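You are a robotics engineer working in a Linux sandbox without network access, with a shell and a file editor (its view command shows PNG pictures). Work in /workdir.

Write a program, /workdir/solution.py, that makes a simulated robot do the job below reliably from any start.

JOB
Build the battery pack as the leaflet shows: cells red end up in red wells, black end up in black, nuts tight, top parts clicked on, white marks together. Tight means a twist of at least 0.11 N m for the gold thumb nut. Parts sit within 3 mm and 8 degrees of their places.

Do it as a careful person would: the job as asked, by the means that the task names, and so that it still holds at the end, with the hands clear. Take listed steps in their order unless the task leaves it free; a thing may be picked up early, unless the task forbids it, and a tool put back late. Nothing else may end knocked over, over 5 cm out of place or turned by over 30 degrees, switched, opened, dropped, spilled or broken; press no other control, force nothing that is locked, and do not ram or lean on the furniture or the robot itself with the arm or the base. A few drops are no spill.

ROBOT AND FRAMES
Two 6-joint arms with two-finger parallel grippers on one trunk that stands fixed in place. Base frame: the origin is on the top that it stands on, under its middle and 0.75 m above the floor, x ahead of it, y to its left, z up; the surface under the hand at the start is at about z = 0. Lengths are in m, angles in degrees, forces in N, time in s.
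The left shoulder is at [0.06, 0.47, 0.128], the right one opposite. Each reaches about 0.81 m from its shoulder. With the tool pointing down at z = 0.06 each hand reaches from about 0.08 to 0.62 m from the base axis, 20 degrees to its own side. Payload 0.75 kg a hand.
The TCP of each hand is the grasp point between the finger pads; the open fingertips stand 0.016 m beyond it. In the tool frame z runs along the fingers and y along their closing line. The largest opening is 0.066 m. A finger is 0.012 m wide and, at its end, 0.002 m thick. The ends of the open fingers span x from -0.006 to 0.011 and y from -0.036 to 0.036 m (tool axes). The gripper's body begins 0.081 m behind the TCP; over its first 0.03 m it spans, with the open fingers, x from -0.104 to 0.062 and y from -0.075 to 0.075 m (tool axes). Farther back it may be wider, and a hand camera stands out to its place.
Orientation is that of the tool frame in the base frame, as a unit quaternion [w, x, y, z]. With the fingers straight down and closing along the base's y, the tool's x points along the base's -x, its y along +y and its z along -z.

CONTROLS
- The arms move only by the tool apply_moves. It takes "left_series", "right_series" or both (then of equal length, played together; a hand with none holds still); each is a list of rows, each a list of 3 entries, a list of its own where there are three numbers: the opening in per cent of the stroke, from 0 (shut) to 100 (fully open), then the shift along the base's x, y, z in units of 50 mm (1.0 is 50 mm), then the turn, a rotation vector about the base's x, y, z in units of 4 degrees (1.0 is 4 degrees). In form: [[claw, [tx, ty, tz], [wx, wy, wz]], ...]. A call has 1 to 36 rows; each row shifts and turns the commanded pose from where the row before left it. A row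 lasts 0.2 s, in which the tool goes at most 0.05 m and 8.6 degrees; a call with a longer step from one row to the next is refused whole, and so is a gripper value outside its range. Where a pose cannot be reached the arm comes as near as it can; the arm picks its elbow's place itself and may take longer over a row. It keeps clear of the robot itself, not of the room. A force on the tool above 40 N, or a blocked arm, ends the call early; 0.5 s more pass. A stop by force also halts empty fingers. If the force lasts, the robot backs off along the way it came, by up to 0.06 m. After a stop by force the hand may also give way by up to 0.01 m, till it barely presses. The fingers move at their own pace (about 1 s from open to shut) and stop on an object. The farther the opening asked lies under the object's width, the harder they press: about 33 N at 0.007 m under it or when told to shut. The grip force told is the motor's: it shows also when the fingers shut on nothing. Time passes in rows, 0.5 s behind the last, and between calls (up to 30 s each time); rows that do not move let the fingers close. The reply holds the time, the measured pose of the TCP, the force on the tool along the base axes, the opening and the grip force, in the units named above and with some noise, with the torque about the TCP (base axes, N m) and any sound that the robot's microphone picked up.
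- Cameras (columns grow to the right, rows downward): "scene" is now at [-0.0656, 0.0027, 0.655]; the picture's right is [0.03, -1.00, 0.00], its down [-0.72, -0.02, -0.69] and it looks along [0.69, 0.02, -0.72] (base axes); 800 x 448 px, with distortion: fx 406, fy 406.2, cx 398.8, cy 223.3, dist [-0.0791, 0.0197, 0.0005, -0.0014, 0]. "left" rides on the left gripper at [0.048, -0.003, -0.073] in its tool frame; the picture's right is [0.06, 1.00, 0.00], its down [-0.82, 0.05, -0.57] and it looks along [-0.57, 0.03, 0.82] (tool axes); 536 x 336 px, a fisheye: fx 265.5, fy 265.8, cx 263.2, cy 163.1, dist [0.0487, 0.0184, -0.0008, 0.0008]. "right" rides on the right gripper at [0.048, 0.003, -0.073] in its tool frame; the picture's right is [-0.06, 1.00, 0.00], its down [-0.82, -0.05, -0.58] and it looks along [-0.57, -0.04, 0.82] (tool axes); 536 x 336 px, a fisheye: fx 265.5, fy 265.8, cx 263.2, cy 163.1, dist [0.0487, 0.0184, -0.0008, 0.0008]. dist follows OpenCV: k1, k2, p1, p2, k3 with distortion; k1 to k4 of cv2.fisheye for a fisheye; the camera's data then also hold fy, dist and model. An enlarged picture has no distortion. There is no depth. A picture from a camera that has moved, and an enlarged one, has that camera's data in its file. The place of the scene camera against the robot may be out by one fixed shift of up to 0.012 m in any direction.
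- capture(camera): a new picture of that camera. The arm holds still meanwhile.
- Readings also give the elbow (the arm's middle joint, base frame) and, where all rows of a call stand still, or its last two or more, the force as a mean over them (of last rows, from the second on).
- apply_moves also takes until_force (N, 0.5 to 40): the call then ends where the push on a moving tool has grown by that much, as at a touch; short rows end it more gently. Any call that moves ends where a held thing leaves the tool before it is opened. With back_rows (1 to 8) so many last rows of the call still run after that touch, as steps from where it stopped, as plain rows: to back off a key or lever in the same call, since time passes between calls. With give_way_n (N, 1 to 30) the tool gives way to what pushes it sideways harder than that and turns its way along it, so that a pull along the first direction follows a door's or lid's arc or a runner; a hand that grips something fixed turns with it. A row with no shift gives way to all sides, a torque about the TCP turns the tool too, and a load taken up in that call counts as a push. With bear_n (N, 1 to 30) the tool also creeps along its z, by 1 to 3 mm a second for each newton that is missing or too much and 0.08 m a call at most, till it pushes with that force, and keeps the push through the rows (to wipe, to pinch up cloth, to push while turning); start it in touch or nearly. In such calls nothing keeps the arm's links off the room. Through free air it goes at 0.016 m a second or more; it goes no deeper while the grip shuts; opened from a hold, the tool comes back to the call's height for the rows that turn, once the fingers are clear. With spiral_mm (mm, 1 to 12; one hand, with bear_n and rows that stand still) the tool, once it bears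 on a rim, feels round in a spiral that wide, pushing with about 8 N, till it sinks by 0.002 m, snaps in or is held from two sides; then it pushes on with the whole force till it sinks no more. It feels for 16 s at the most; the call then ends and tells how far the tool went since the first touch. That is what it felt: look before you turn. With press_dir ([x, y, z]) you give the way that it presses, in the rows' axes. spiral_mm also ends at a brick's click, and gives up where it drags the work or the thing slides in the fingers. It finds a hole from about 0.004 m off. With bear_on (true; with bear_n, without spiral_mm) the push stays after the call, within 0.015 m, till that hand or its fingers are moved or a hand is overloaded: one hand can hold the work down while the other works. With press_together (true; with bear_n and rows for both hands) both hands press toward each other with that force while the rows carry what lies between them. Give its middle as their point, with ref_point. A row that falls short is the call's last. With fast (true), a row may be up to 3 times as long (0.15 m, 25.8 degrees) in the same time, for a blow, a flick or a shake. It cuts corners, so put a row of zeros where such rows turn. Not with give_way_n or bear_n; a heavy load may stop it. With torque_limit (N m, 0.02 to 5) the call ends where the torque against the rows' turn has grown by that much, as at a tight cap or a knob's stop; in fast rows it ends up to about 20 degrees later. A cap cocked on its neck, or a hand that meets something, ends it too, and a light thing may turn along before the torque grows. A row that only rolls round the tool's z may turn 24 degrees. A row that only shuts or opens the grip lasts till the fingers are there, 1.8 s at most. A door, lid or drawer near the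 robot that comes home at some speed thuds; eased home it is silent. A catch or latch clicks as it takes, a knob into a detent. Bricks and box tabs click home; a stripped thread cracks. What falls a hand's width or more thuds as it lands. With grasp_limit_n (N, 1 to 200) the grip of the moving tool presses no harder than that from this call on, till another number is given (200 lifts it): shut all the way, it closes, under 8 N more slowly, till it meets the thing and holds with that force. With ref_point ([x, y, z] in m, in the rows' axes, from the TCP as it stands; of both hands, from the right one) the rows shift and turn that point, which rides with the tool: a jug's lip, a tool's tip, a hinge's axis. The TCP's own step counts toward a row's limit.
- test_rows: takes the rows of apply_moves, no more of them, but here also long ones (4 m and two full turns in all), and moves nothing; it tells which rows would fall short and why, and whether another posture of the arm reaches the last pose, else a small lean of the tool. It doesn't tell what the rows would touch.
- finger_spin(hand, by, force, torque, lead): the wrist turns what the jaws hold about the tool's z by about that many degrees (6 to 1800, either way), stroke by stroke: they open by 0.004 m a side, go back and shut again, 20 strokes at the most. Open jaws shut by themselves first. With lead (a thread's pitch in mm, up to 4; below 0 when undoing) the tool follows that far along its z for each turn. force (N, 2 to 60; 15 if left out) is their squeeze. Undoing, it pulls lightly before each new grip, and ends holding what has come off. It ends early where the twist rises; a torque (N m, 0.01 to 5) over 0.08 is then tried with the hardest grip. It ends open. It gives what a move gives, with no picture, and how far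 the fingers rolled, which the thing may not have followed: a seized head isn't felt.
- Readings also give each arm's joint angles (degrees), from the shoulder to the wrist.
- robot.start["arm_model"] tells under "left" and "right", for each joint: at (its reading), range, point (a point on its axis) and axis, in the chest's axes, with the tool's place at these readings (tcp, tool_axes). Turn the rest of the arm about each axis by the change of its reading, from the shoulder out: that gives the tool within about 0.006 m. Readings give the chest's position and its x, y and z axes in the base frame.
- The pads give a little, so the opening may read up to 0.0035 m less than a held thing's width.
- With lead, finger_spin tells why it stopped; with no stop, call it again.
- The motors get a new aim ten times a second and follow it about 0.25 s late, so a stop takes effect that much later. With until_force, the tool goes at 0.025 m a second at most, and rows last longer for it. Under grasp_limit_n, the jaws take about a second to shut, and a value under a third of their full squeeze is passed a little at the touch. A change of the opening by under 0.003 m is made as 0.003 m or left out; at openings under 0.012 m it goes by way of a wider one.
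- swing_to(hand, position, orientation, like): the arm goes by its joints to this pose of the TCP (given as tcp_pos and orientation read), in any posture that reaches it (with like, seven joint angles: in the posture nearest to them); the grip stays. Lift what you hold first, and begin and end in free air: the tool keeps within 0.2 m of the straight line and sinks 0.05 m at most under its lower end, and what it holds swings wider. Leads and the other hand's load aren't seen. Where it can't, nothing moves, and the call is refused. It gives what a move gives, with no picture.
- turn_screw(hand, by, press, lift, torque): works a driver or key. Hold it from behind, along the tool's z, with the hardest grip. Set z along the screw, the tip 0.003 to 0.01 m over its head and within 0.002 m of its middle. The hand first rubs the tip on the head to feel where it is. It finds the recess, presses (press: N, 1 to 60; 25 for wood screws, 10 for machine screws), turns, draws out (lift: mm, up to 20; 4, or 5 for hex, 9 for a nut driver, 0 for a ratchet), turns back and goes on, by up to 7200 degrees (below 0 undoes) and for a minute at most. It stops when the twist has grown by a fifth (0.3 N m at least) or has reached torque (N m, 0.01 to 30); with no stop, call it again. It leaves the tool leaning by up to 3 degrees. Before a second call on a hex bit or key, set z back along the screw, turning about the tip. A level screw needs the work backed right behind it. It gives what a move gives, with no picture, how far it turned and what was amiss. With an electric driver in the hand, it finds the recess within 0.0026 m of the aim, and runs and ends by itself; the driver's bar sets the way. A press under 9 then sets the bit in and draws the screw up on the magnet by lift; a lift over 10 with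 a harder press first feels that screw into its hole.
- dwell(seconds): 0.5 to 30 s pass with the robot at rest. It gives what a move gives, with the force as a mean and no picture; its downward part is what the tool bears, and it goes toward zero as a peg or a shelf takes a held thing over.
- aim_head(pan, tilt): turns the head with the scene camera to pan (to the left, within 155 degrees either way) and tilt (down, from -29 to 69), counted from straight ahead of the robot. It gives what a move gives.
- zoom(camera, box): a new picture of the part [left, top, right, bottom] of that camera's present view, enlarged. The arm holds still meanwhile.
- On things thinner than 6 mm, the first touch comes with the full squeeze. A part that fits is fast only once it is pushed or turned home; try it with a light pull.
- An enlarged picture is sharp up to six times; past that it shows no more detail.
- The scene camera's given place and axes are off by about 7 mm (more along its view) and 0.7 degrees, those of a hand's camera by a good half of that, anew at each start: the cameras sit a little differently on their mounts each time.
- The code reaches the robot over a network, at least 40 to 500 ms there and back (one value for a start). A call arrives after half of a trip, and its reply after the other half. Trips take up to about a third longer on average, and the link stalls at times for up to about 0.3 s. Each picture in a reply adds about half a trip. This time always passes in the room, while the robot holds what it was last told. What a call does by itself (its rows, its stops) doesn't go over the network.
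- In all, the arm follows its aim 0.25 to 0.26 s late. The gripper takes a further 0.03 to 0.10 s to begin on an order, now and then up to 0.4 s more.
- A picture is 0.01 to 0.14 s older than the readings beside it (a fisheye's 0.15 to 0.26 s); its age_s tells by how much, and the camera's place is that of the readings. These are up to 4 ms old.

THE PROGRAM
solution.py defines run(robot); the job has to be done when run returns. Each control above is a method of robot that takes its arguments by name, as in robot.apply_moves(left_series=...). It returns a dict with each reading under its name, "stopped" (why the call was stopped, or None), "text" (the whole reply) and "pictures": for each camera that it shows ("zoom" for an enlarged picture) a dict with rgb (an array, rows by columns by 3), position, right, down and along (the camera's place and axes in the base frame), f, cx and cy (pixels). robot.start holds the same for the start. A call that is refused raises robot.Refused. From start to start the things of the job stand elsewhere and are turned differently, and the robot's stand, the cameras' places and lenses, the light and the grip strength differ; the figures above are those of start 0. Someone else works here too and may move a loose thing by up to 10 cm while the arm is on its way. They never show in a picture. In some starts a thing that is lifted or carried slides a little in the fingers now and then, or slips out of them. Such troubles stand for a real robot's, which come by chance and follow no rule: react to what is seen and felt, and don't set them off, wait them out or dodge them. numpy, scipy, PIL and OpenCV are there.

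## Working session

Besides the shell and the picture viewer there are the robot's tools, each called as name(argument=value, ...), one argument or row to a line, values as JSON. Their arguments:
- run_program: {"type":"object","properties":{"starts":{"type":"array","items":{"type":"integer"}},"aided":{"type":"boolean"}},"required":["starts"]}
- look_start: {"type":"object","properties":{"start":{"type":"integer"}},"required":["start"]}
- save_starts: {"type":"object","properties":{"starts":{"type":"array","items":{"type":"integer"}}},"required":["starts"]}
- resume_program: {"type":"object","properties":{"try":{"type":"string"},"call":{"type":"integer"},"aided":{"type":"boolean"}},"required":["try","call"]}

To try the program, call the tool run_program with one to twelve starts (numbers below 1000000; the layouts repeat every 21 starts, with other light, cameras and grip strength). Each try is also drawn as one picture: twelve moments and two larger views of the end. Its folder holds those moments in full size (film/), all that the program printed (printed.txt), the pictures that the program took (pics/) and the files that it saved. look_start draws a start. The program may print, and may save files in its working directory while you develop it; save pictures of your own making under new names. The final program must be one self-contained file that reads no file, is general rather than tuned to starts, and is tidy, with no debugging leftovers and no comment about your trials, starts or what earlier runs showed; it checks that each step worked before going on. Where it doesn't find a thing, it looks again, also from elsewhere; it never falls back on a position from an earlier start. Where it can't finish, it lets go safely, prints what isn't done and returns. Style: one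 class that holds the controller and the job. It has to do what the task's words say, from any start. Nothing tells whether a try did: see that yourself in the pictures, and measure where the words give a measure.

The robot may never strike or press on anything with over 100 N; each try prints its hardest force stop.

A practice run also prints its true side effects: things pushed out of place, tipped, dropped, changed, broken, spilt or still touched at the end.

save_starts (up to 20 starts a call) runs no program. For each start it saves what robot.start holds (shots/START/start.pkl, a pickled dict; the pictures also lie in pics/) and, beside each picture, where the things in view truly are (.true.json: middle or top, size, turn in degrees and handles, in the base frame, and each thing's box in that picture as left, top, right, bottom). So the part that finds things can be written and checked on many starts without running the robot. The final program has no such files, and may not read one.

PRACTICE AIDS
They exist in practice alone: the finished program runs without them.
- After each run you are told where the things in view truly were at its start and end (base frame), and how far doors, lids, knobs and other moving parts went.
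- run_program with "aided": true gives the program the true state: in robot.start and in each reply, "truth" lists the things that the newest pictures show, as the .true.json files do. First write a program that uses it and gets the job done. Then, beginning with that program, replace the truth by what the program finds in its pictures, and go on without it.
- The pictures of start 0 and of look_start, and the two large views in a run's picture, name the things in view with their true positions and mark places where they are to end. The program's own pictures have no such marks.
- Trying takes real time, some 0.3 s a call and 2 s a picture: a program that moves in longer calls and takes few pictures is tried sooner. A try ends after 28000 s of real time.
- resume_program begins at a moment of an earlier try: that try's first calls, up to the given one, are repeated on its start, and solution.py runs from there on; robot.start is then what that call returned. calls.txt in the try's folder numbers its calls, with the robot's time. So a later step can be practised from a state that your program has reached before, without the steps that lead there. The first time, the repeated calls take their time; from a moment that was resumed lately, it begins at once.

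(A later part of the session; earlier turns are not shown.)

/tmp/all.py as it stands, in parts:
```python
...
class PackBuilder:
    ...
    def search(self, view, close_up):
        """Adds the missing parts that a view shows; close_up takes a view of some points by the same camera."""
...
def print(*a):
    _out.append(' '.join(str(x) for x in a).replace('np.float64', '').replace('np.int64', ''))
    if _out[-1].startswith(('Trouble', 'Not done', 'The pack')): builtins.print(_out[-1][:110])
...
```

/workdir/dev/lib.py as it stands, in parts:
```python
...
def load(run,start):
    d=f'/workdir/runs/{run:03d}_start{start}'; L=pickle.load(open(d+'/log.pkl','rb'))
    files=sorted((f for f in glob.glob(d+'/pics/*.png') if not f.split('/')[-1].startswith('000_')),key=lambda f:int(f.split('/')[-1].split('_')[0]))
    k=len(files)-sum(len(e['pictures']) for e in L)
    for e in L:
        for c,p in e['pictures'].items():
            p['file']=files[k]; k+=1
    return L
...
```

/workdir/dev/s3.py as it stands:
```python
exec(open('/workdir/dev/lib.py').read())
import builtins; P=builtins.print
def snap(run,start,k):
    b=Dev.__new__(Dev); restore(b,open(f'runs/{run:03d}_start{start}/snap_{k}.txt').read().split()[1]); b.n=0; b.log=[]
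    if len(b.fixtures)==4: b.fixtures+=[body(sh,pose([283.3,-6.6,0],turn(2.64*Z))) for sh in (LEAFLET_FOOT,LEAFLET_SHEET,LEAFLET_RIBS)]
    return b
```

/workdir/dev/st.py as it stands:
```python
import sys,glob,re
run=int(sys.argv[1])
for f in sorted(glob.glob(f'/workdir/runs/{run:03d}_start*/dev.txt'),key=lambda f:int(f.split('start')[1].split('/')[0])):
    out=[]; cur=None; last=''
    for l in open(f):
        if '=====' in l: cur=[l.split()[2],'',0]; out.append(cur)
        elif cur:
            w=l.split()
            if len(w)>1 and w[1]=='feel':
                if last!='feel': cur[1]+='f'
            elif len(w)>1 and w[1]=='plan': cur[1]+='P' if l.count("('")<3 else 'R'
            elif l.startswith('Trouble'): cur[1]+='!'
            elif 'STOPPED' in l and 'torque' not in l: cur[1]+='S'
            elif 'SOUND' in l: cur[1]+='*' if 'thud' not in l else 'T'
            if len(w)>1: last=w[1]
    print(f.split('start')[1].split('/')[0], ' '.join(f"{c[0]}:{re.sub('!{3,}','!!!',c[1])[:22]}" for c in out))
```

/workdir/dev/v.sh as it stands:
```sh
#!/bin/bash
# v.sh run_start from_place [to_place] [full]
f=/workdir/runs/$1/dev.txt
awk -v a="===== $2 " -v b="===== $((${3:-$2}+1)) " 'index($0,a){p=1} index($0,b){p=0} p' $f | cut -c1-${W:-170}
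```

```bash
cd /workdir && cp -r src /tmp/src_bak4 && python3 dev/st.py 25 | cut -c1-220 | head -60; W=190 dev/v.sh 025_start24 12 | head -70
```

```text
23 0:Pf 1:Pf 2:Pf 3:R!Pf 4:Rf 5:Rf 6:Pff 7:Pf 8:Pf 9:Pf 10:Pf 11:Pf 12:Pf 13:Pff* 14:Pf*S 15:Pf*
24 0:P!Pf 1:Pf 2:Pf 3:Rf 4:Rf 5:Rf 6:Pff 7:Pf 8:Pf 9:Pf 10:Pf 11:Pf 12:P!Pf!!!
25 0:Pf 1:Pf 2:Pf 3:Rf 4:Rf 5:Rf 6:Pffff 7:Pf 8:Pf 9:Pf 10:Pf 11:Pf 12:Pf 13:Pf* 14:Pffffff!Pf* 15:P!Pff*
26 0:Pf 1:Pff 2:Pf 3:Rf 4:Rf 5:Rf 6:Pff 7:Pf 8:Pf 9:Pf 10:Pf 11:Pf 12:Pf!!!
27 0:Pf 1:Pf 2:Pf 3:Rf 4:Rf 5:Rf 6:Pff 7:Pf 8:Pf 9:Pf 10:Pf 11:Pf 12:P!Pf 13:Pf* 14:Pf*S!!!
28 0:Pf 1:R!R!RS!R!R!R!R!R!R!R!R
29 0:Pf 1:Pf 2:Pf 3:Rf 4:Rf 5:Rf 6:Pff 7:Pf 8:Pf 9:Pf 10:Pf 11:Pf 12:Pf!!!
31 0:Pf 1:Pf 2:Pf 3:Rf 4:Rf 5:Rf 6:Pff 7:Pf 8:Pff 9:Pf 10:Pf 11:Pf 12:Pf 13:PfS* 14:Pff* 15:Pf*
32 0:Pf 1:Pf 2:Pf 3:Rf 4:Rf 5:Rf 6:Pfff 7:P!P!P!Pf 8:Pff 9:Pf 10:Pf 11:Pf 12:Pf!!!
33 0:Pf 1:Pf 2:Pf 3:R!Pf 4:Rf 5:Rf 6:Pff 7:Pf 8:Pf 9:Pf 10:Pf 11:Pf 12:P!Pf!!!
34 0:Pf 1:Pff 2:Pf 3:Rf 4:Rf 5:Rf 6:Pff 7:P!Pf 8:Pf 9:Pf 10:Pf 11:Pf 12:Pf 13:RPffffff!Pff* 14:Pf!!!
35 0:Pf 1:Pf 2:Pf 3:Rf 4:Rf 5:Rf 6:Pfffff!S!S!S!S!S!S!T
779 ===== 12 a thumb nut cpu 152
782  tiles H [  0.76 193.  ] cov*:0.81/281 cel*:0.77/11 cel*:0.00/0 cel*:0.64/9 spa*:0.24/188 lin*:0.22/34 lin*:0.18/32 mod:0.77/102 cel*:0.00/0 cel*:0.00/1 cel*:0.40/8 nut:0.74/32 lin*:0.33
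782 plan 6.2 [('right', 20, 22, [15, 23, 100, 0, 37, 0]), ('right', 20, 22, [50, 32, 64, -7, 65, 21])]
786   look r [-0.59 -0.57 -0.07  0.18 -0.02  0.06] ('nut', (0.11), [0.07, -0.08, 0.81, 0.25, -0.51, -0.01]) H [0. 0.]
Trouble: the nut is no longer where it was.
791  tiles H [  0.77 194.  ] cov*:0.77/284 cel*:0.75/10 cel*:0.00/0 cel*:0.64/9 spa*:0.23/190 lin*:0.30/35 lin*:0.31/33 mod:0.77/102 cel*:0.00/0 cel*:0.00/1 cel*:0.50/8 lin*:0.31/33 fus:0.85
792 plan 6.9 [('right', 20, 22, [30, 21, 103, -15, 39, 39]), ('right', 20, 22, [50, 32, 64, -7, 65, 21])]
795   look r [-0.64  0.43 -0.1   0.03 -0.07  0.05] ('nut', (0.96), [-0.03, 0.07, 0.02, 0.35, 0.52, 0.0]) H [0. 0.]
798   look r [ 0.08 -0.09 -0.26 -0.04 -0.03 -0.01] ('nut', (0.93), [-0.07, 0.05, -0.03, 0.12, 0.01, 0.0]) H [0. 0.]
805   look r [ 0.43 -0.15 -0.02 -0.05 -0.03 -0.01] ('nut', (0.57), [-0.38, -0.11, 0.74, 0.49, -0.36, -0.23]) H [  0.55 183.  ]
805     looked [ 3.08 -0.41 40.22] [ 0.2  -1.33 -0.3 ] F [-12.4, -12.0, -4.7] open 20.4
811   look r [-0.37  0.13  0.18  0.02 -0.    0.05] ('nut', (0.93), [-0.09, -0.04, 0.08, 0.08, -0.32, -0.03]) H [  0.65 269.  ]
811     looked [ 1.39 -0.41 13.07] [ 0.25 -0.2   1.4 ] F [-3.2, -2.7, 1.0] open 20.4
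813     feel [ 0.99 -1.07  7.62] [0.27 0.01 1.81] F [1.6, 1.3, 4.4] open 20.4
814     feel [-0.47 -0.81  4.94] [0.02 0.33 2.77] F [-11.4, -10.6, -1.0] open 20.4
816   look r [-0.04 -0.01  0.02  0.01 -0.02  0.06] ('nut', (0.81), [-0.07, -0.03, 0.04, -0.03, -0.56, 0.0]) H [  0.65 266.  ]
816     looked [0.1  0.02 4.73] [ 0.64 -0.01  3.45] F [-11.4, -10.6, -1.0] open 20.4
822   look r [ 0.58  0.26  0.38  0.09  0.1  -0.07] ('nut', (0.75), [-0.03, 0.08, 0.48, -0.05, 0.07, 0.03]) H [  0.66 146.  ]
822   miss [0.33 4.78 0.46] holder [1.47 6.45 0.63]
822 stroke right 35 142.5 [ 36.  44.  47.  35.  86. -86.]
825   look r [ 0.02 -0.27 -0.15  0.02  0.02 -0.05] ('nut', (0.75), [-0.12, -0.05, -0.39, 0.0, 0.0, 0.0]) ('cover', (0.64), [-0.28, -0.19, 0.18, 0.08, 0.14, 0.17]) H [  0.74 278.  ]
825     nut [0.   4.39 0.  ] holder [1.35 6.4  0.64]
830   look r [ 0.15 -0.15 -0.02 -0.    0.01 -0.03] ('nut', (0.71), [-0.01, 0.05, 0.0, 0.0, 0.0, 0.0]) ('cover', (0.57), [0.01, 0.07, 0.07, 0.02, 0.07, 0.04]) H [  0.69 362.  ]
830     nut [0.01 4.39 0.  ] holder [1.33 6.46 0.64]
840   look r [ 0.23 -0.19 -0.09  0.04 -0.01 -0.05] ('nut', (0.77), [-2.47, -2.65, -0.28, 0.0, 0.0, -1.89]) ('cover', (0.55), [0.13, -2.73, 0.02, -0.02, 0.04, -1.94]) H [  0.67 368.  ]
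840     nut [0.01 4.11 0.  ] holder [ 1.44  3.78 -1.25]
851   look r [-0.05 -0.35  0.04  0.04 -0.02 -0.07] ('nut', (0.78), [-0.06, -0.87, -0.33, -0.0, 0.0, -0.98]) ('cover', (0.54), [1.29, -0.92, -0.01, -0.02, -0.02, -0.95]) H [  0.68 420.  ]
851     nut [0.01 3.78 0.  ] holder [ 2.71  2.86 -2.23]
860   look r [-0.06 -0.38 -0.28  0.04 -0.02 -0.06] ('nut', (0.72), [0.03, -0.96, -0.29, -0.0, -0.0, -1.1]) ('cover', (0.59), [1.51, -1.06, -0.01, 0.0, -0.01, -1.14]) H [  0.67 425.  ]
860     nut [0.01 3.49 0.  ] holder [ 4.22  1.82 -3.33]
871   look r [-0.02 -0.15 -0.07  0.06 -0.02 -0.08] ('nut', (0.75), [0.5, -1.84, -0.35, 0.0, 0.0, -1.79]) ('cover', (0.57), [2.96, -2.01, 0.0, -0.01, 0.02, -1.87]) H [  0.68 408.  ]
871     nut [0.01 3.14 0.  ] holder [ 7.15 -0.21 -5.12]
882   look r [-0.16  0.    0.01  0.08  0.02 -0.13] ('nut', (0.72), [0.11, -2.07, -0.34, -0.0, -0.0, -2.25]) ('cover', (0.58), [3.46, -2.46, 0.22, 0.11, -0.04, -2.52]) H [  0.5 417. ]
882     nut [0.02 2.8  0.  ] holder [10.31 -2.63 -7.37]
890   look r [ 0.12 -0.13 -0.14  0.09 -0.01 -0.09] ('nut', (0.72), [-0.35, -0.81, -0.41, -0.0, -0.0, -1.13]) ('cover', (0.58), [0.95, -1.05, -0.34, -0.08, 0.06, -0.92]) H [  0.67 420.  ]
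890     nut [0.01 2.4  0.  ] holder [11.49 -3.65 -8.5 ]
900   look r [-0.01 -0.13 -0.3   0.05 -0.06 -0.06] ('nut', (0.67), [0.36, -0.28, -0.26, -0.0, -0.0, -0.14]) ('cover', (0.59), [0.45, -0.36, -0.01, -0.03, 0.06, -0.1]) H [  0.67 425.  ]
900     nut [0.02 2.13 0.  ] holder [12.02 -3.97 -8.65]
908   look r [ 0.22  0.06  0.21  0.03 -0.02 -0.06] ('nut', (0.71), [0.53, -0.18, -0.32, 0.0, -0.0, 0.03]) ('cover', (0.6), [0.51, -0.17, -0.06, -0.01, 0.06, 0.08]) H [  0.67 424.  ]
908     nut [0.   1.82 0.  ] holder [12.51 -4.14 -8.62]
916   look r [ 0.1  -0.26  0.03  0.02 -0.03 -0.08] ('nut', (0.69), [-0.32, -0.98, -0.33, 0.0, -0.0, -1.05]) ('cover', (0.61), [1.03, -1.24, 0.03, 0.03, 0.01, -1.07]) H [  0.65 431.  ]
916     nut [0.01 1.48 0.  ] holder [13.59 -5.36 -9.67]
Trouble: the holder has moved.
929 stroke right 40 157.5 [ 33.  44.  50.  40.  88. -94.]
Trouble: the holder has moved.
936 stroke right 40 157.5 [ 33.  44.  50.  40.  88. -94.]
Trouble: the holder has moved.
943 stroke right 40 157.5 [ 33.  44.  50.  40.  88. -94.]
Trouble: the holder has moved.
950 stroke right 40 157.5 [ 33.  44.  50.  40.  88. -94.]
Trouble: the holder has moved.
957 stroke right 40 157.5 [ 33.  44.  50.  40.  88. -94.]
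Trouble: the holder has moved.
964 stroke right 40 157.5 [ 33.  44.  50.  40.  88. -94.]
Trouble: the holder has moved.
971 stroke right 40 157.5 [ 33.  44.  50.  40.  88. -94.]
Trouble: the holder has moved.
978 stroke right 40 157.5 [ 33.  44.  50.  40.  88. -94.]
Trouble: the holder has moved.
985 stroke right 40 157.5 [ 33.  44.  50.  40.  88. -94.]
Trouble: the holder has moved.
Not done: a thumb nut, the balance module, the fuse, the dust cap.
calls 992 cpu 237
```

```bash
cd /workdir && ls runs/025_start24 | head -40; cat dev/r3.py; cat dev/n1.py; for s in 24 26 29 32 33; do echo == $s; W=150 dev/v.sh 025_start$s 12 | grep -B3 -m1 'holder has moved'; done
```

```text
calls.txt
dev.txt
film
film.png
log.pkl
pics
printed.txt
snap_0.txt
snap_1.txt
snap_10.txt
snap_11.txt
snap_12.txt
snap_2.txt
snap_3.txt
snap_4.txt
snap_5.txt
snap_6.txt
snap_7.txt
snap_8.txt
snap_9.txt
solution.py
start.pkl
# r3.py run start snap calls... : overlays of looks, replayed from a snapshot
exec(open('/workdir/dev/lib.py').read())
run,st,k=map(int,sys.argv[1:4]); want=list(map(int,sys.argv[4:])); ims=[]
class D(Dev):
    def both_views(s,*a):
        v=super().both_views(*a); s.vv=v; return v
    def look(s,*a,**k):
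        try: return super().look(*a,**k)
        finally:
            if s.n in want: ims.extend(draw(x) for x in s.vv)
b=replay_from(run,st,k,max(want),cls=D)
for l in _out[-12:]: __import__('builtins').print(l[:200])
mont([np.hstack([cv2.copyMakeBorder(a,0,max(0,b.shape[0]-a.shape[0]),0,0,0),cv2.copyMakeBorder(b,0,max(0,a.shape[0]-b.shape[0]),0,0,0)]) for a,b in zip(ims[::2],ims[1::2])],'v/a.png',1)
exec(open('/workdir/dev/s3.py').read())
run,st,a,b=map(int,sys.argv[1:5])
L=pickle.load(open(f'runs/{run:03d}_start{st}/log.pkl','rb'))
for n in range(a,b):
    e=L[n-1]
    if e['control']!='apply_moves': continue
    nm='left' if 'left_series' in e['args'] else 'right'
    rows=e['args'][nm+'_series']; nx=L[n]['pre'][nm]
    sh=np.array([60,470*(1 if nm=='left' else -1),128])
    lag=twist_between(tool_pose(sh,nx['aim']),tool_pose(sh,e['post'][nm]['read']))
    P(n,[w for w in e['who'] if w not in('play','call','drive')][-2:],len(rows),'q',e['post'][nm]['read'].round(1),'lag',(e['post'][nm]['read']-nx['aim']).round(2),lag[:3].round(1),'F',e[nm+'_wrist_force'])
== 24
908     nut [0.   1.82 0.  ] holder [12.51 -4.14 -8.62]
916   look r [ 0.1  -0.26  0.03  0.02 -0.03 -0.08] ('nut', (0.69), [-0.32, -0.98, -0.33, 0.0, -0.0, -1.05]) ('cover', (0.61), [1.03, -1.24, 0.03, 0.03
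916     nut [0.01 1.48 0.  ] holder [13.59 -5.36 -9.67]
Trouble: the holder has moved.
== 26
837     nut [0.01 3.55 0.  ] holder [ 9.64  1.28 -3.4 ]
848   look r [-0.06 -0.18 -0.53  0.08 -0.03 -0.  ] ('nut', (0.77), [0.94, -1.7, -0.35, 0.0, 0.0, -1.41]) ('cover', (0.65), [2.87, -1.91, -0.05, -0.01,
848     nut [0.01 3.21 0.  ] holder [12.49 -0.6  -4.81]
Trouble: the holder has moved.
== 29
842     nut [0.02 3.08 0.  ] holder [ 3.29 -7.25 -4.38]
851   look r [-0.23 -0.08 -0.35  0.   -0.03  0.02] ('nut', (0.67), [-0.69, -0.33, -0.27, -0.0, -0.0, -0.43]) ('cover', (0.51), [-0.01, -0.4, -0.0, 0.0
851     nut [0.01 2.82 0.  ] holder [ 3.19 -7.62 -4.81]
Trouble: the holder has moved.
== 32
1364     twist -0.159 lag [-1.54 -2.09 -1.38 -0.37  0.58  0.47]
1365     twist -0.163 lag [-1.58 -1.93 -1.51 -0.47  0.35  0.42]
1366     twist -0.021 lag [-1.58 -1.63 -1.74 -0.82  0.28  0.59]
Trouble: the holder has moved.
== 33
960     nut [0.02 1.43 0.  ] holder [ 25.51 -17.67 -17.4 ]
968   look r [ 0.13 -0.14 -0.31  0.05  0.03 -0.03] ('nut', (0.59), [-0.18, -0.58, -0.29, -0.0, -0.0, -0.8]) ('cover', (0.48), [0.88, -0.91, -0.01, 0.0
968     nut [0.   1.14 0.  ] holder [ 26.37 -18.58 -18.2 ]
Trouble: the holder has moved.
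```

```bash
cd /workdir && export OMP_NUM_THREADS=1 OPENBLAS_NUM_THREADS=1; cat dev/lib.py | cut -c1-200; cat runs/025_start24/printed.txt | tail -5; sed -n 915,930p runs/025_start24/calls.txt | cut -c1-150; timeout 500 python3 dev/r3.py 25 24 12 916 926 | tail -4
```

```text
import glob,pickle,sys,time,json
import subprocess
_t=''.join(open(f).read() for f in sorted(glob.glob('/workdir/src/*.py')))+open('/workdir/dev/wrap.py').read()
open('/tmp/all.py','w').write(_t); exec(compile(_t,'/tmp/all.py','exec'))
_logprint=print
del print
np.set_printoptions(precision=2,suppress=True,linewidth=190)
sys.path.append('/workdir'); from mont import mont
def load(run,start):
    d=f'/workdir/runs/{run:03d}_start{start}'; L=pickle.load(open(d+'/log.pkl','rb'))
    files=sorted((f for f in glob.glob(d+'/pics/*.png') if not f.split('/')[-1].startswith('000_')),key=lambda f:int(f.split('/')[-1].split('_')[0]))
    k=len(files)-sum(len(e['pictures']) for e in L)
    for e in L:
        for c,p in e['pictures'].items():
            p['file']=files[k]; k+=1
    return L
def draw(view,bodies=None,scale=1,allpts=False):
    im=np.clip(view.rgb[...,::-1],0,255).astype(np.uint8); im=cv2.resize(im,None,fx=scale,fy=scale,interpolation=cv2.INTER_CUBIC)
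    for b in (view.scene if bodies is None else bodies):
        loc=b.shape.points if allpts else visible_edges(view,b).local
        for p in project(view,place(b.T,loc)):
            cv2.circle(im,tuple(int(round(16*((v+.5)*scale-.5))) for v in np.clip(p,-1e3,1e4)),10,(255,0,255),-1,cv2.LINE_AA,4)
    return im

_build0=Dev.build
class End(BaseException): pass
class Replay:
    class Refused(Exception): pass
    def __init__(s,run,start,upto=10**9):
        s.L=load(run,start); s.k=0; s.upto=upto; s.start=pickle.load(open(f'/workdir/runs/{run:03d}_start{start}/start.pkl','rb'))
    def __getattr__(s,name):
        def f(**kw):
            if s.k>=min(len(s.L),s.upto): raise End
            e=s.L[s.k]
            if e['control']!=name or e['args'].get('camera')!=kw.get('camera'):
                print('diverged at',s.k+1,e['control'],name); raise End
            s.k+=1; return {**e,'pictures':{c:{**p,'rgb':cv2.imread(p['file'])[...,::-1].copy()} for c,p in e['pictures'].items()}}
        return f
def replay(run,start,upto=10**9,cls=None):
    globals().update(SNAP=None,UPTO=99); Dev.build=_build0
    exec(open(f'/workdir/runs/{run:03d}_start{start}/solution.py').read().split('SNAP, UPTO = None, 99')[1],globals())
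    b=(cls or Dev)(Replay(run,start,upto))
    globals()['print']=_logprint
    try: b.build()
    except End: pass
    except RuntimeError as e: _logprint('RuntimeError',e)
    finally: del globals()['print']
    return b

def replay_from(run,start,k,upto=10**9,cls=None,own=False):
    """replay from snapshot k; own: with the run's own solution.py"""
    n,t=open(f'/workdir/runs/{run:03d}_start{start}/snap_{k}.txt').read().split()
    R=Replay(run,start,upto); R.k=int(n); R.start={**R.start,'t':100}
    globals().update(SNAP=t,UPTO=99); b=(cls or Dev)(R); b.n=int(n); globals()['print']=_logprint
    import os; cwd=os.getcwd(); os.chdir('/tmp')
    try:
        for tg in PLACES[k:]: b.fill(tg)
    except End: pass
    finally: del globals()['print']; os.chdir(cwd)
    return b
Trouble: the holder has moved.
Trouble: the holder has moved.
Trouble: the holder has moved.
Trouble: the holder has moved.
Not done: a thumb nut, the balance module, the fuse, the dust cap.
915 1536.7 s zoom
916 1537.1 s zoom
917 1539.2 s apply_moves
918 1540.3 s apply_moves
919 1541.5 s apply_moves
920 1542.6 s apply_moves
921 1544.3 s apply_moves
922 1550.9 s apply_moves
923 1551.9 s apply_moves
924 1553.4 s apply_moves
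925 1558.4 s apply_moves
926 1558.6 s zoom
927 1559.0 s zoom
928 1562.3 s apply_moves
929 1570.1 s apply_moves
930 1584.3 s apply_moves
908     nut [0.   1.82 0.  ] holder [12.51 -4.14 -8.62]
916   look r [ 0.1  -0.26  0.03  0.02 -0.03 -0.08] ('nut', (0.69), [-0.32, -0.98, -0.33, 0.0, -0.0, -1.05]) ('cover', (0.61), [1.03, -1.24, 0.03, 0.03, 0.01, -1.07]) H [  0.65 431.  ]
916     nut [0.01 1.48 0.  ] holder [13.59 -5.36 -9.67]
(1072, 1336, 3)
```

```bash
cd /workdir && export OMP_NUM_THREADS=1 OPENBLAS_NUM_THREADS=1; timeout 500 python3 dev/r3.py 25 24 12 927 | tail -2; python3 dev/n1.py 25 24 917 927 | cut -c1-220
```

```text
Trouble: the holder has moved.
(536, 1336, 3)
917 ['settle', 'nudge'] 2 q [ 34.4  42.   51.5  37.5  85.6 -92.2] lag [ 0.   -0.19  0.19 -0.17  0.    0.3 ] [-0.3 -0.7  0.5] F [-17.1, -10.9, -3.2]
918 ['settle', 'nudge'] 2 q [ 34.5  41.9  51.6  37.4  85.5 -92.1] lag [ 0.   -0.18  0.15 -0.2   0.    0.32] [-0.1 -0.8  0.5] F [-11.8, -8.2, -1.5]
919 ['settle', 'nudge'] 2 q [ 34.4  42.3  51.   37.4  85.7 -92.5] lag [ 0.    0.    0.09 -0.24 -0.17  0.03] [ 0.6 -0.4 -1. ] F [-15.8, -9.7, -2.8]
920 ['settle', 'nudge'] 2 q [ 34.4  42.3  51.1  37.9  85.6 -92.7] lag [0. 0. 0. 0. 0. 0.] [0. 0. 0.] F [0.0, 0.3, 1.6]
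921 ['close_on', 'set_jaws'] 3 q [ 34.4  42.2  51.2  38.   85.5 -92.9] lag [ -24.48    3.38   -6.05   71.3     5.23 -175.03] [ 9.3 -1.2  9.3] F [-0.1, -0.6, 2.5]
922 ['tighten', 'swing'] 21 q [ 58.5  37.9  59.3 -33.7  78.9  83. ] lag [-0.37 -0.92  1.98 -0.39 -1.35  0.87] [ 2.1 -4.6 -1.2] F [-8.4, -16.6, 0.3]
923 ['fasten', 'tighten'] 1 q [ 58.5  38.   59.1 -33.6  79.1  83.1] lag [-0.36 -0.82  1.76 -0.3  -1.15  1.03] [ 1.9 -4.4 -1.2] F [-10.8, -19.0, 0.5]
924 ['let_go', 'set_jaws'] 3 q [ 59.1  38.3  58.6 -33.6  79.4  83. ] lag [ 24.59  -3.15   6.42 -70.86  -5.35 174.76] [-11.2   2.3 -11.8] F [-3.3, -6.0, 0.5]
925 ['tighten', 'swing'] 21 q [ 34.5  41.   52.6  37.   84.3 -92. ] lag [-0.08 -0.41  0.43 -0.31 -0.41 -0.28] [ 1.1 -1.3  0.9] F [-17.5, -11.1, -3.4]
```

View /workdir/v/a.png

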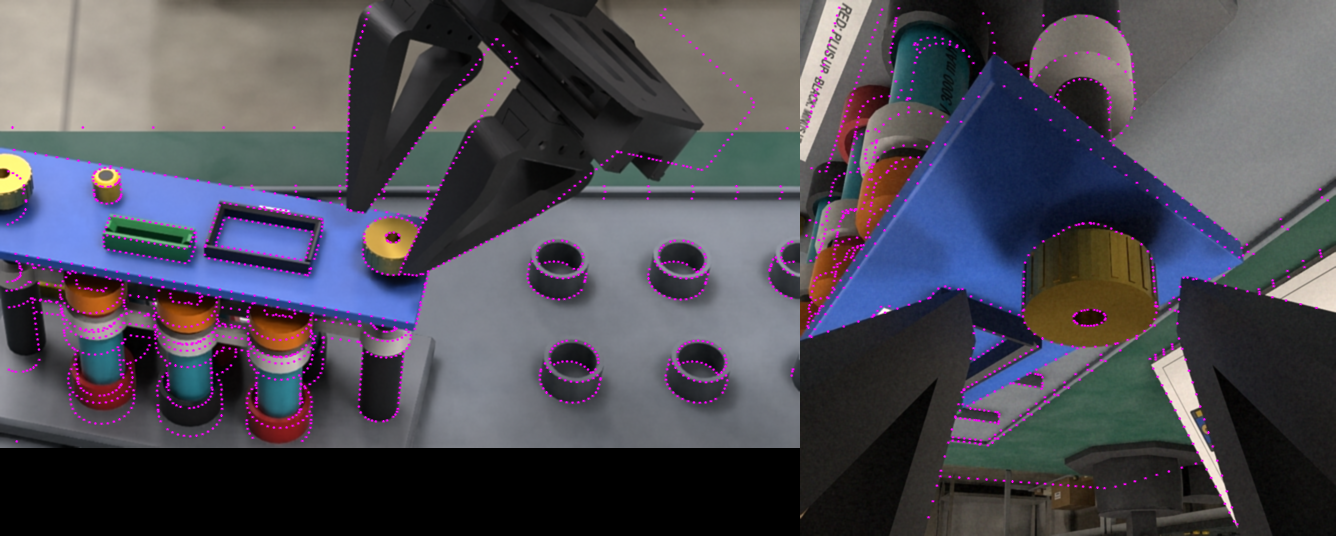

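```bash
cd /workdir && for d in runs/02[2-5]_start*; do [ -f $d/dev.txt ] && python3 - $d <<'P'
import sys,re
d=sys.argv[1]; k=-1; out=[]; last=None
for l in open(d+'/dev.txt'):
    m=re.search(r'===== (\d+)',l)
    if m: k=int(m.group(1))
    m=re.search(r'holder \[(.*?)\]',l)
    if m:
        v=[float(x) for x in m.group(1).split()]
        if out and out[-1][0]==k: out[-1]=(k,v)
        else: out.append((k,v))
s=''; prev=[0,0,0]
for k,v in out:
    if max(abs(a-b) for a,b in zip(v,prev))>4: s+=f' {k}:({v[0]:.0f},{v[1]:.0f},{v[2]:.0f})'
    prev=v
print(d[5:],'last',out[-1][0] if out else None,s)
P
done
```

```text
022_start9 last 11  11:(-1,12,3)
023_start21 last 13  3:(-19,-69,22) 11:(-10,-63,29)
023_start22 last 9  4:(7,50,-6) 6:(11,52,-3)
024_start10 last None 
024_start11 last None 
024_start12 last None 
024_start13 last None 
024_start14 last None 
024_start15 last None 
024_start16 last None 
024_start17 last None 
024_start18 last None 
024_start6 last None 
024_start7 last None 
024_start8 last None 
025_start23 last 15  11:(4,3,-1) 12:(6,-2,-5)
025_start24 last 12  11:(0,7,1) 12:(14,-5,-10)
025_start25 last 15  11:(2,5,-1) 12:(15,-8,-9)
025_start26 last 12  12:(15,-3,-6)
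025_start27 last 14  11:(8,7,-2) 12:(14,2,-6)
025_start28 last 0 
025_start29 last 12  12:(4,-9,-6)
025_start31 last 15  11:(-2,7,3) 12:(5,-6,-7)
025_start32 last 12  11:(0,5,1) 12:(13,-16,-16)
025_start33 last 12  12:(26,-19,-18)
025_start34 last 13  11:(7,1,-2) 12:(39,-28,-24)
025_start35 last 5 
```

```bash
cd /workdir && W=130 dev/v.sh 025_start32 12 | grep -v ' look ' | sed -n 18,80p; for s in 23 25 27 31 34; do echo == $s; W=130 dev/v.sh 025_start$s 11 12 | grep -E 'twist|STOPP|=====' | awk '{printf "%s ", ($2=="twist"? $3 : "|" $1 $2 $3)} END{print ""}'; done
```

```text
1075     nut [0.02 3.3  0.01] holder [ 6.52 -0.71 -6.07]
1084     nut [0.   3.19 0.  ] holder [ 6.61 -0.69 -6.15]
1093     nut [0.01 2.99 0.  ] holder [ 6.7  -0.63 -6.16]
1101     nut [0.   2.83 0.01] holder [ 6.78 -0.58 -6.11]
1109     nut [0.02 2.55 0.  ] holder [ 6.74 -0.8  -6.37]
1118     nut [0.01 2.28 0.01] holder [ 7.73 -2.26 -7.73]
1129     nut [0.01 2.1  0.  ] holder [ 8.72 -2.58 -7.26]
1137     nut [0.23 1.85 1.02] holder [ 9.48 -2.87 -7.44]
1145     nut [0.01 1.59 0.  ] holder [ 9.78 -2.96 -7.37]
1153     nut [0.01 1.45 0.  ] holder [ 9.6  -3.05 -7.44]
1164     nut [0.02 1.16 0.01] holder [10.91 -4.1  -8.16]
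1173     nut [0.01 1.01 0.  ] holder [11.6  -4.56 -8.67]
1181     nut [0.01 0.74 0.  ] holder [11.54 -4.66 -8.76]
1189     nut [0.   0.59 0.  ] holder [11.6  -4.69 -8.75]
1197     nut [0.01 0.31 0.01] holder [12.13 -5.03 -9.08]
1205     nut [0.01 0.06 0.  ] holder [ 13.6   -6.21 -10.36]
1215     nut [ 0.01 -0.14  0.  ] holder [ 13.51  -6.27 -10.46]
1219 STOPPED stopped in row 14 (right hand): the torque grew by the amount asked; the commanded pose is now the measured one
1224     nut [ 0.01 -0.22  0.  ] holder [ 14.09  -8.56 -11.48]
1230     twist 0.0 lag [ 0.42 -0.21 -0.19  0.22  0.14 -0.12]
1231     twist 0.093 lag [ 0.39 -0.59 -0.41  0.05 -0.05  0.58]
1232     twist 0.053 lag [ 0.26 -0.66 -0.85  0.22 -0.21  0.77]
1233     twist 0.124 lag [-0.02 -1.24 -0.91  0.08 -0.41  1.11]
1234     twist 0.118 lag [-0.23 -1.57 -0.99 -0.09 -0.61  1.26]
1235     twist 0.206 lag [-0.26 -1.72 -1.05 -0.05 -0.39  1.62]
1236     twist 0.173 lag [-0.44 -2.   -1.13 -0.15 -0.27  1.63]
1237     twist 0.192 lag [-0.67 -1.72 -1.15 -0.33 -0.44  1.31]
1238     twist 0.07 lag [-1.3  -2.35 -1.56 -0.22 -0.11  1.09]
1239     twist -0.011 lag [-1.43 -2.42 -1.86 -0.43  0.43  0.83]
1240     twist 0.02 lag [-1.36 -2.26 -2.18 -0.31  0.47  0.59]
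1241     twist -0.184 lag [-1.91 -3.1  -2.7   0.04  0.88  0.38]
1246     nut [ 0.01 -0.39  0.  ] holder [ 15.95 -10.17 -13.04]
1250 STOPPED stopped in row 4 (right hand): the torque grew by the amount asked; the commanded pose is now the measured one
1255     nut [ 0.01 -0.36  0.  ] holder [ 15.41 -10.98 -13.19]
1259     twist 0.0 lag [ 0.01 -0.1  -0.09  0.1   0.04  0.11]
1260     twist 0.134 lag [ 0.02 -0.2  -0.5   0.27 -0.38  1.33]
1261     twist 0.004 lag [ 0.08 -0.47 -0.83  0.38 -0.11  1.1 ]
1262     twist -0.025 lag [-0.3  -0.98 -0.8   0.44  0.11  0.56]
1263     twist -0.056 lag [-0.7  -1.03 -1.17  0.4  -0.05  0.75]
1264     twist 0.025 lag [-0.73 -0.99 -1.43  0.33 -0.02  1.1 ]
1265     twist 0.071 lag [-0.88 -1.48 -1.5   0.24 -0.23  1.61]
1266     twist 0.002 lag [-1.12 -1.87 -1.61 -0.02  0.1   1.14]
1267     twist 0.135 lag [-1.17 -1.77 -1.79 -0.23  0.26  1.29]
1268     twist -0.018 lag [-1.25 -1.51 -2.1  -0.24  0.24  1.28]
1269     twist 0.008 lag [-1.71 -1.63 -2.63 -0.25  0.52  0.76]
1270     twist -0.063 lag [-1.89 -1.65 -2.96 -0.2   0.72  0.57]
1275     nut [ 0.   -0.45  0.01] holder [ 15.63 -11.04 -13.27]
1278 STOPPED stopped in row 2 (right hand): the torque grew by the amount asked; the commanded pose is now the measured one
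1283     nut [ 0.01 -0.47  0.  ] holder [ 14.39 -12.05 -13.49]
1289     twist 0.0 lag [-0.1 -0.  -0.1 -0.   0.  -0. ]
1290     twist 0.054 lag [-0.39  0.04 -0.34 -0.32 -0.54  0.73]
1291     twist 0.018 lag [-0.42 -0.37 -0.56 -0.41 -0.23  0.94]
1292     twist -0.024 lag [-0.64 -1.36 -0.61 -0.22 -0.11  0.71]
1293     twist -0.154 lag [-0.93 -1.65 -0.99 -0.45  0.11  0.33]
1294     twist -0.162 lag [-1.08 -2.01 -1.35 -0.17 -0.06  0.67]
1295     twist -0.02 lag [-1.22 -1.95 -1.63 -0.37 -0.02  0.73]
1296     twist 0.044 lag [-1.41 -2.07 -1.71 -0.99 -0.14  1.18]
1297     twist 0.119 lag [-1.88 -2.45 -1.89 -0.79  0.23  1.1 ]
1298     twist 0.05 lag [-2.01 -2.16 -2.22 -0.86 -0.07  1.01]
1299     twist -0.128 lag [-2.32 -2.19 -2.33 -0.9   0.51  0.53]
1300     twist -0.102 lag [-2.64 -1.77 -2.48 -0.89  0.57  0.33]
1305     nut [ 0.01 -0.43  0.01] holder [ 15.02 -13.08 -14.58]
1311 STOPPED stopped in row 2 (right hand): the torque grew by the amount asked; the commanded pose is now the measured one
== 23
|570=====11 |741STOPPEDstopped 0.0 0.262 0.291 |755=====12 |946STOPPEDstopped 0.0 0.253 0.227 
== 25
|598=====11 |766STOPPEDstopped 0.0 0.219 0.258 |782=====12 |962STOPPEDstopped 0.0 0.282 0.289 
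== 27
|569=====11 |759STOPPEDstopped 0.0 0.232 0.245 |775=====12 |994STOPPEDstopped 0.0 0.254 0.188 
== 31
|582=====11 |746STOPPEDstopped 0.0 0.201 0.191 0.272 |763=====12 |953STOPPEDstopped 0.0 0.232 0.179 0.191 0.196 0.175 0.258 
== 34
|594=====11 |775STOPPEDstopped 0.0 0.257 0.202 |791=====12 |1021STOPPEDstopped 0.0 0.064 0.212 0.193 0.252 
```

```bash
cd /workdir && W=130 dev/v.sh 025_start32 11 12 | grep -E 'stroke'; W=130 dev/v.sh 025_start32 11 | grep -E 'twist|nut \[' | tail -8; python3 - <<'P'
import pickle,numpy as np
for st,a,b in ((32,1226,1243),(31,953,966)):
    L=pickle.load(open(f'/workdir/runs/025_start{st}/log.pkl','rb'))
    for n in range(a,b):
        e=L[n-1]
        if e['control']=='apply_moves': print(st,n,e['who'][-4:-2],e['right_opening'],e['right_gripper_force'],e['right_wrist_force'],e['right_moment'],[k for k in e if 'mean' in k])
print(L[960]['text'])
P
python3 dev/n1.py 25 32 1228 1243 | cut -c1-200
```

```text
739 stroke left 35 120.0 [-47.  42.  50.  34.  77. -75.]
1021 stroke right 45 97.5 [ 31.  45.  50.  42.  65. -70.]
1373 stroke right 35 97.5 [ 32.  44.  48.  31.  70. -63.]
1378 stroke right 35 97.5 [ 32.  44.  48.  31.  70. -64.]
1383 stroke right 35 97.5 [ 32.  44.  48.  31.  70. -64.]
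1388 stroke right 35 97.5 [ 32.  44.  48.  31.  70. -64.]
1393 stroke right 35 97.5 [ 32.  44.  48.  31.  70. -64.]
1398 stroke right 35 97.5 [ 32.  44.  48.  31.  70. -64.]
1403 stroke right 35 97.5 [ 32.  44.  48.  31.  70. -64.]
1408 stroke right 35 97.5 [ 32.  44.  48.  31.  70. -64.]
1413 stroke right 35 97.5 [ 32.  44.  48.  31.  70. -64.]
1418 stroke right 35 97.5 [ 32.  44.  48.  31.  70. -64.]
965     nut [0.01 0.01 0.  ] holder [0.15 4.63 0.52]
970     twist 0.0 lag [ 0.   -0.11 -0.19  0.1  -0.13  0.16]
971     twist 0.187 lag [-0.01  0.21 -0.28 -0.5  -0.26  0.81]
972     twist 0.178 lag [-0.37  0.22 -0.56 -0.33 -0.22  0.91]
973     twist 0.032 lag [-0.76  0.13 -0.67  0.03  0.04  0.37]
974     twist 0.122 lag [-0.91  0.22 -0.89 -0.16  0.14  0.89]
975     twist 0.16 lag [-0.98  0.1  -1.02 -0.3  -0.01  1.3 ]
976     twist 0.278 lag [-1.11  0.58 -1.37 -0.57  0.05  1.69]
32 1226 ['settle', 'nudge'] 0.0364 0.1 [1.0, 1.1, 2.3] [-0.15, -0.04, 0.06] []
32 1227 ['settle', 'nudge'] 0.0364 0.2 [-2.5, -1.5, 0.6] [-0.05, -0.3, -0.23] []
32 1228 ['settle', 'nudge'] 0.0364 0.1 [-6.0, -2.9, 0.4] [0.12, -0.09, -0.09] []
32 1229 ['close_on', 'set_jaws'] 0.0207 32.1 [-4.5, -2.6, 0.5] [-0.04, 0.01, 0.0] ['left_mean force', 'right_mean force']
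32 1230 ['tighten', 'pull_tight'] 0.0207 32.5 [5.1, 3.3, 11.8] [-0.06, -0.02, 0.04] ['left_mean force', 'right_mean force']
32 1231 ['tighten', 'pull_tight'] 0.0204 31.8 [19.7, 11.1, 9.3] [-0.15, 0.18, 0.33] ['left_mean force', 'right_mean force']
32 1232 ['tighten', 'pull_tight'] 0.0204 32.1 [19.1, 10.6, 8.4] [0.06, 0.18, 0.3] ['left_mean force', 'right_mean force']
32 1233 ['tighten', 'pull_tight'] 0.0204 31.9 [16.9, 11.2, 7.7] [0.11, 0.14, 0.34] ['left_mean force', 'right_mean force']
32 1234 ['tighten', 'pull_tight'] 0.0204 31.7 [17.0, 9.6, 8.5] [0.07, 0.17, 0.36] ['left_mean force', 'right_mean force']
32 1235 ['tighten', 'pull_tight'] 0.0204 32.1 [14.7, 8.0, 8.0] [0.04, 0.18, 0.45] ['left_mean force', 'right_mean force']
32 1236 ['tighten', 'pull_tight'] 0.0204 32.2 [15.0, 8.4, 8.0] [0.04, 0.1, 0.34] ['left_mean force', 'right_mean force']
32 1237 ['tighten', 'pull_tight'] 0.0207 32.3 [13.8, 8.6, 7.4] [0.04, 0.08, 0.34] ['left_mean force', 'right_mean force']
32 1238 ['tighten', 'pull_tight'] 0.0207 31.8 [13.5, 8.1, 8.7] [0.02, 0.15, 0.27] ['left_mean force', 'right_mean force']
32 1239 ['tighten', 'pull_tight'] 0.0207 32.0 [13.3, 7.7, 7.9] [-0.07, 0.23, 0.2] ['left_mean force', 'right_mean force']
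32 1240 ['tighten', 'pull_tight'] 0.0207 31.5 [12.9, 7.0, 8.2] [-0.02, 0.22, 0.24] ['left_mean force', 'right_mean force']
32 1241 ['tighten', 'pull_tight'] 0.0207 32.0 [12.5, 8.4, 8.1] [-0.03, 0.3, 0.08] ['left_mean force', 'right_mean force']
32 1242 ['fasten', 'tighten'] 0.0204 31.8 [1.0, -0.1, -0.5] [-0.14, 0.38, 0.11] []
31 953 ['fasten', 'tighten'] 0.0205 32.8 [4.2, 9.1, 3.3] [-0.35, -0.01, -0.42] []
31 954 ['fasten', 'tighten'] 0.0205 32.9 [-0.7, 1.1, -5.8] [-0.24, -0.05, -0.23] []
31 955 ['let_go', 'set_jaws'] 0.0363 0.0 [-0.2, -0.5, -4.0] [0.12, -0.09, 0.16] ['left_mean force', 'right_mean force']
31 956 ['fasten', 'tighten'] 0.0363 0.1 [-16.3, -10.8, -2.3] [0.24, -0.13, -0.25] ['left_mean force', 'right_mean force']
31 959 ['settle', 'nudge'] 0.0363 0.0 [-16.8, -10.9, -2.1] [0.06, -0.26, -0.22] []
31 960 ['settle', 'nudge'] 0.0363 0.1 [-14.5, -10.1, -1.5] [-0.02, -0.22, -0.08] []
31 961 ['settle', 'nudge'] 0.0363 0.1 [-1.6, -0.7, 1.7] [-0.04, -0.17, -0.1] []
31 962 ['settle', 'nudge'] 0.0363 0.1 [-13.8, -9.4, -1.6] [0.21, -0.16, -0.2] []
31 963 ['close_on', 'set_jaws'] 0.0209 32.7 [-16.9, -10.5, 0.0] [0.29, -0.23, -0.25] ['left_mean force', 'right_mean force']
31 964 ['tighten', 'pull_tight'] 0.0209 32.6 [1.9, -1.5, 12.2] [-0.18, 0.09, 0.19] ['left_mean force', 'right_mean force']
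31 965 ['tighten', 'pull_tight'] 0.0209 33.3 [13.5, 6.8, 9.5] [-0.07, 0.12, 0.39] ['left_mean force', 'right_mean force']
t: 1484.2
left_tcp_pos: [0.3225, 0.6256, 0.262]
left_orientation: [0.005, -0.237, 0.972, 0.007]
left_wrist_force: [-0.5, -0.2, 0.1]
left_moment: [-0.01, 0.0, 0.0]
left_opening: 0.0363
left_gripper_force: 0.1
left_joint angles: [-30.3, -10.5, 0.0, 95.1, -0.6, 94.7, -3.0]
left_elbow: [0.0631, 0.4722, 0.434]
right_tcp_pos: [0.4359, -0.0568, 0.1232]
right_orientation: [-0.151, 0.832, -0.44, -0.302]
right_wrist_force: [-1.6, -0.7, 1.7]
right_moment: [-0.04, -0.17, -0.1]
right_opening: 0.0363
right_gripper_force: 0.1
right_joint angles: [34.6, 42.8, 0.0, 52.9, 39.5, 86.2, -93.2]
right_elbow: [0.2641, -0.3292, 0.308]
right joints allow a turn about the tool's z of: [260.0, -80.0]
chest position: [-0.0, 0.0, 0.128]
chest axes: [[1.0, 0.0, 0.0], [0.0, 1.0, 0.0], [0.0, 0.0, 1.0]]
head pan, tilt: [0.0, 52.0]
1228 ['settle', 'nudge'] 2 q [ 29.4  44.6  51.5  41.8  66.5 -74.5] lag [0. 0. 0. 0. 0. 0.] [0. 0. 0.] F [-6.0, -2.9, 0.4]
1229 ['close_on', 'set_jaws'] 3 q [ 29.4  44.7  51.5  42.   66.5 -74.3] lag [-0.  0.  0. -0.  0. -0.] [-0. -0. -0.] F [-4.5, -2.6, 0.5]
1230 ['pull_tight', 'swing'] 3 q [ 29.3  44.7  51.6  42.2  66.4 -74.4] lag [-0.64  2.5  -4.45  0.65  4.51 -2.17] [ 1.  -0.3 -0.3] F [5.1, 3.3, 11.8]
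1231 ['pull_tight', 'swing'] 3 q [ 29.8  42.5  55.6  41.8  62.5 -72.8] lag [-0.78  2.47 -4.39  0.72  4.95 -3.05] [ 0.9 -0.8 -0.6] F [19.7, 11.1, 9.3]
1232 ['pull_tight', 'swing'] 3 q [ 30.4  40.3  59.8  41.6  57.9 -70.9] lag [-0.93  2.15 -3.58  1.35  4.61 -4.11] [ 0.7 -0.8 -1. ] F [19.1, 10.6, 8.4]
1233 ['pull_tight', 'swing'] 3 q [ 31.   38.3  63.4  40.8  53.8 -68.4] lag [-1.06  1.85 -3.05  1.73  4.56 -5.09] [ 0.4 -1.5 -1.1] F [16.9, 11.2, 7.7]
1234 ['pull_tight', 'swing'] 3 q [ 31.8  36.5  66.6  39.7  49.6 -65.3] lag [-1.14  1.54 -2.49  2.16  4.31 -5.97] [ 0.2 -1.8 -1.2] F [17.0, 9.6, 8.5]
1235 ['pull_tight', 'swing'] 3 q [ 32.5  35.1  68.9  38.5  46.2 -61.8] lag [-1.36  1.5  -2.39  3.13  4.61 -7.08] [ 0.1 -2.  -1.3] F [14.7, 8.0, 8.0]
1236 ['pull_tight', 'swing'] 3 q [ 33.4  33.8  71.3  36.4  42.6 -57.2] lag [-1.47  1.26 -1.99  3.95  4.45 -7.98] [-0.1 -2.3 -1.4] F [15.0, 8.4, 8.0]
1237 ['pull_tight', 'swing'] 3 q [ 34.6  32.5  73.5  33.3  38.6 -51.4] lag [-1.36  0.9  -1.38  4.53  3.63 -8.59] [-0.4 -2.  -1.4] F [13.8, 8.6, 7.4]
1238 ['pull_tight', 'swing'] 3 q [ 35.6  31.4  75.4  29.9  35.4 -45.1] lag [-1.47  0.57 -0.74  5.97  3.13 -9.72] [-1.1 -2.7 -1.8] F [13.5, 8.1, 8.7]
1239 ['pull_tight', 'swing'] 3 q [ 36.8  30.8  76.3  24.7  33.2 -36.8] lag [ -1.49   0.5   -0.78   6.67   3.15 -10.05] [-1.2 -2.8 -2.1] F [13.3, 7.7, 7.9]
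1240 ['pull_tight', 'swing'] 3 q [ 38.   30.2  77.4  19.1  30.6 -28.2] lag [ -1.49   0.3   -0.33   7.94   2.22 -11.11] [-1.2 -2.6 -2.5] F [12.9, 7.0, 8.2]
1241 ['pull_tight', 'swing'] 3 q [ 39.   29.7  78.4  13.1  28.8 -18.9] lag [-0.42 -0.24  0.68  1.92  0.43 -1.82] [-2.  -3.1 -2.8] F [12.5, 8.4, 8.1]
1242 ['fasten', 'tighten'] 1 q [ 39.2  29.7  78.4  11.9  28.7 -17.5] lag [-0.24 -0.23  0.65  0.73  0.29 -0.44] [-1.7 -3.  -2.8] F [1.0, -0.1, -0.5]
```

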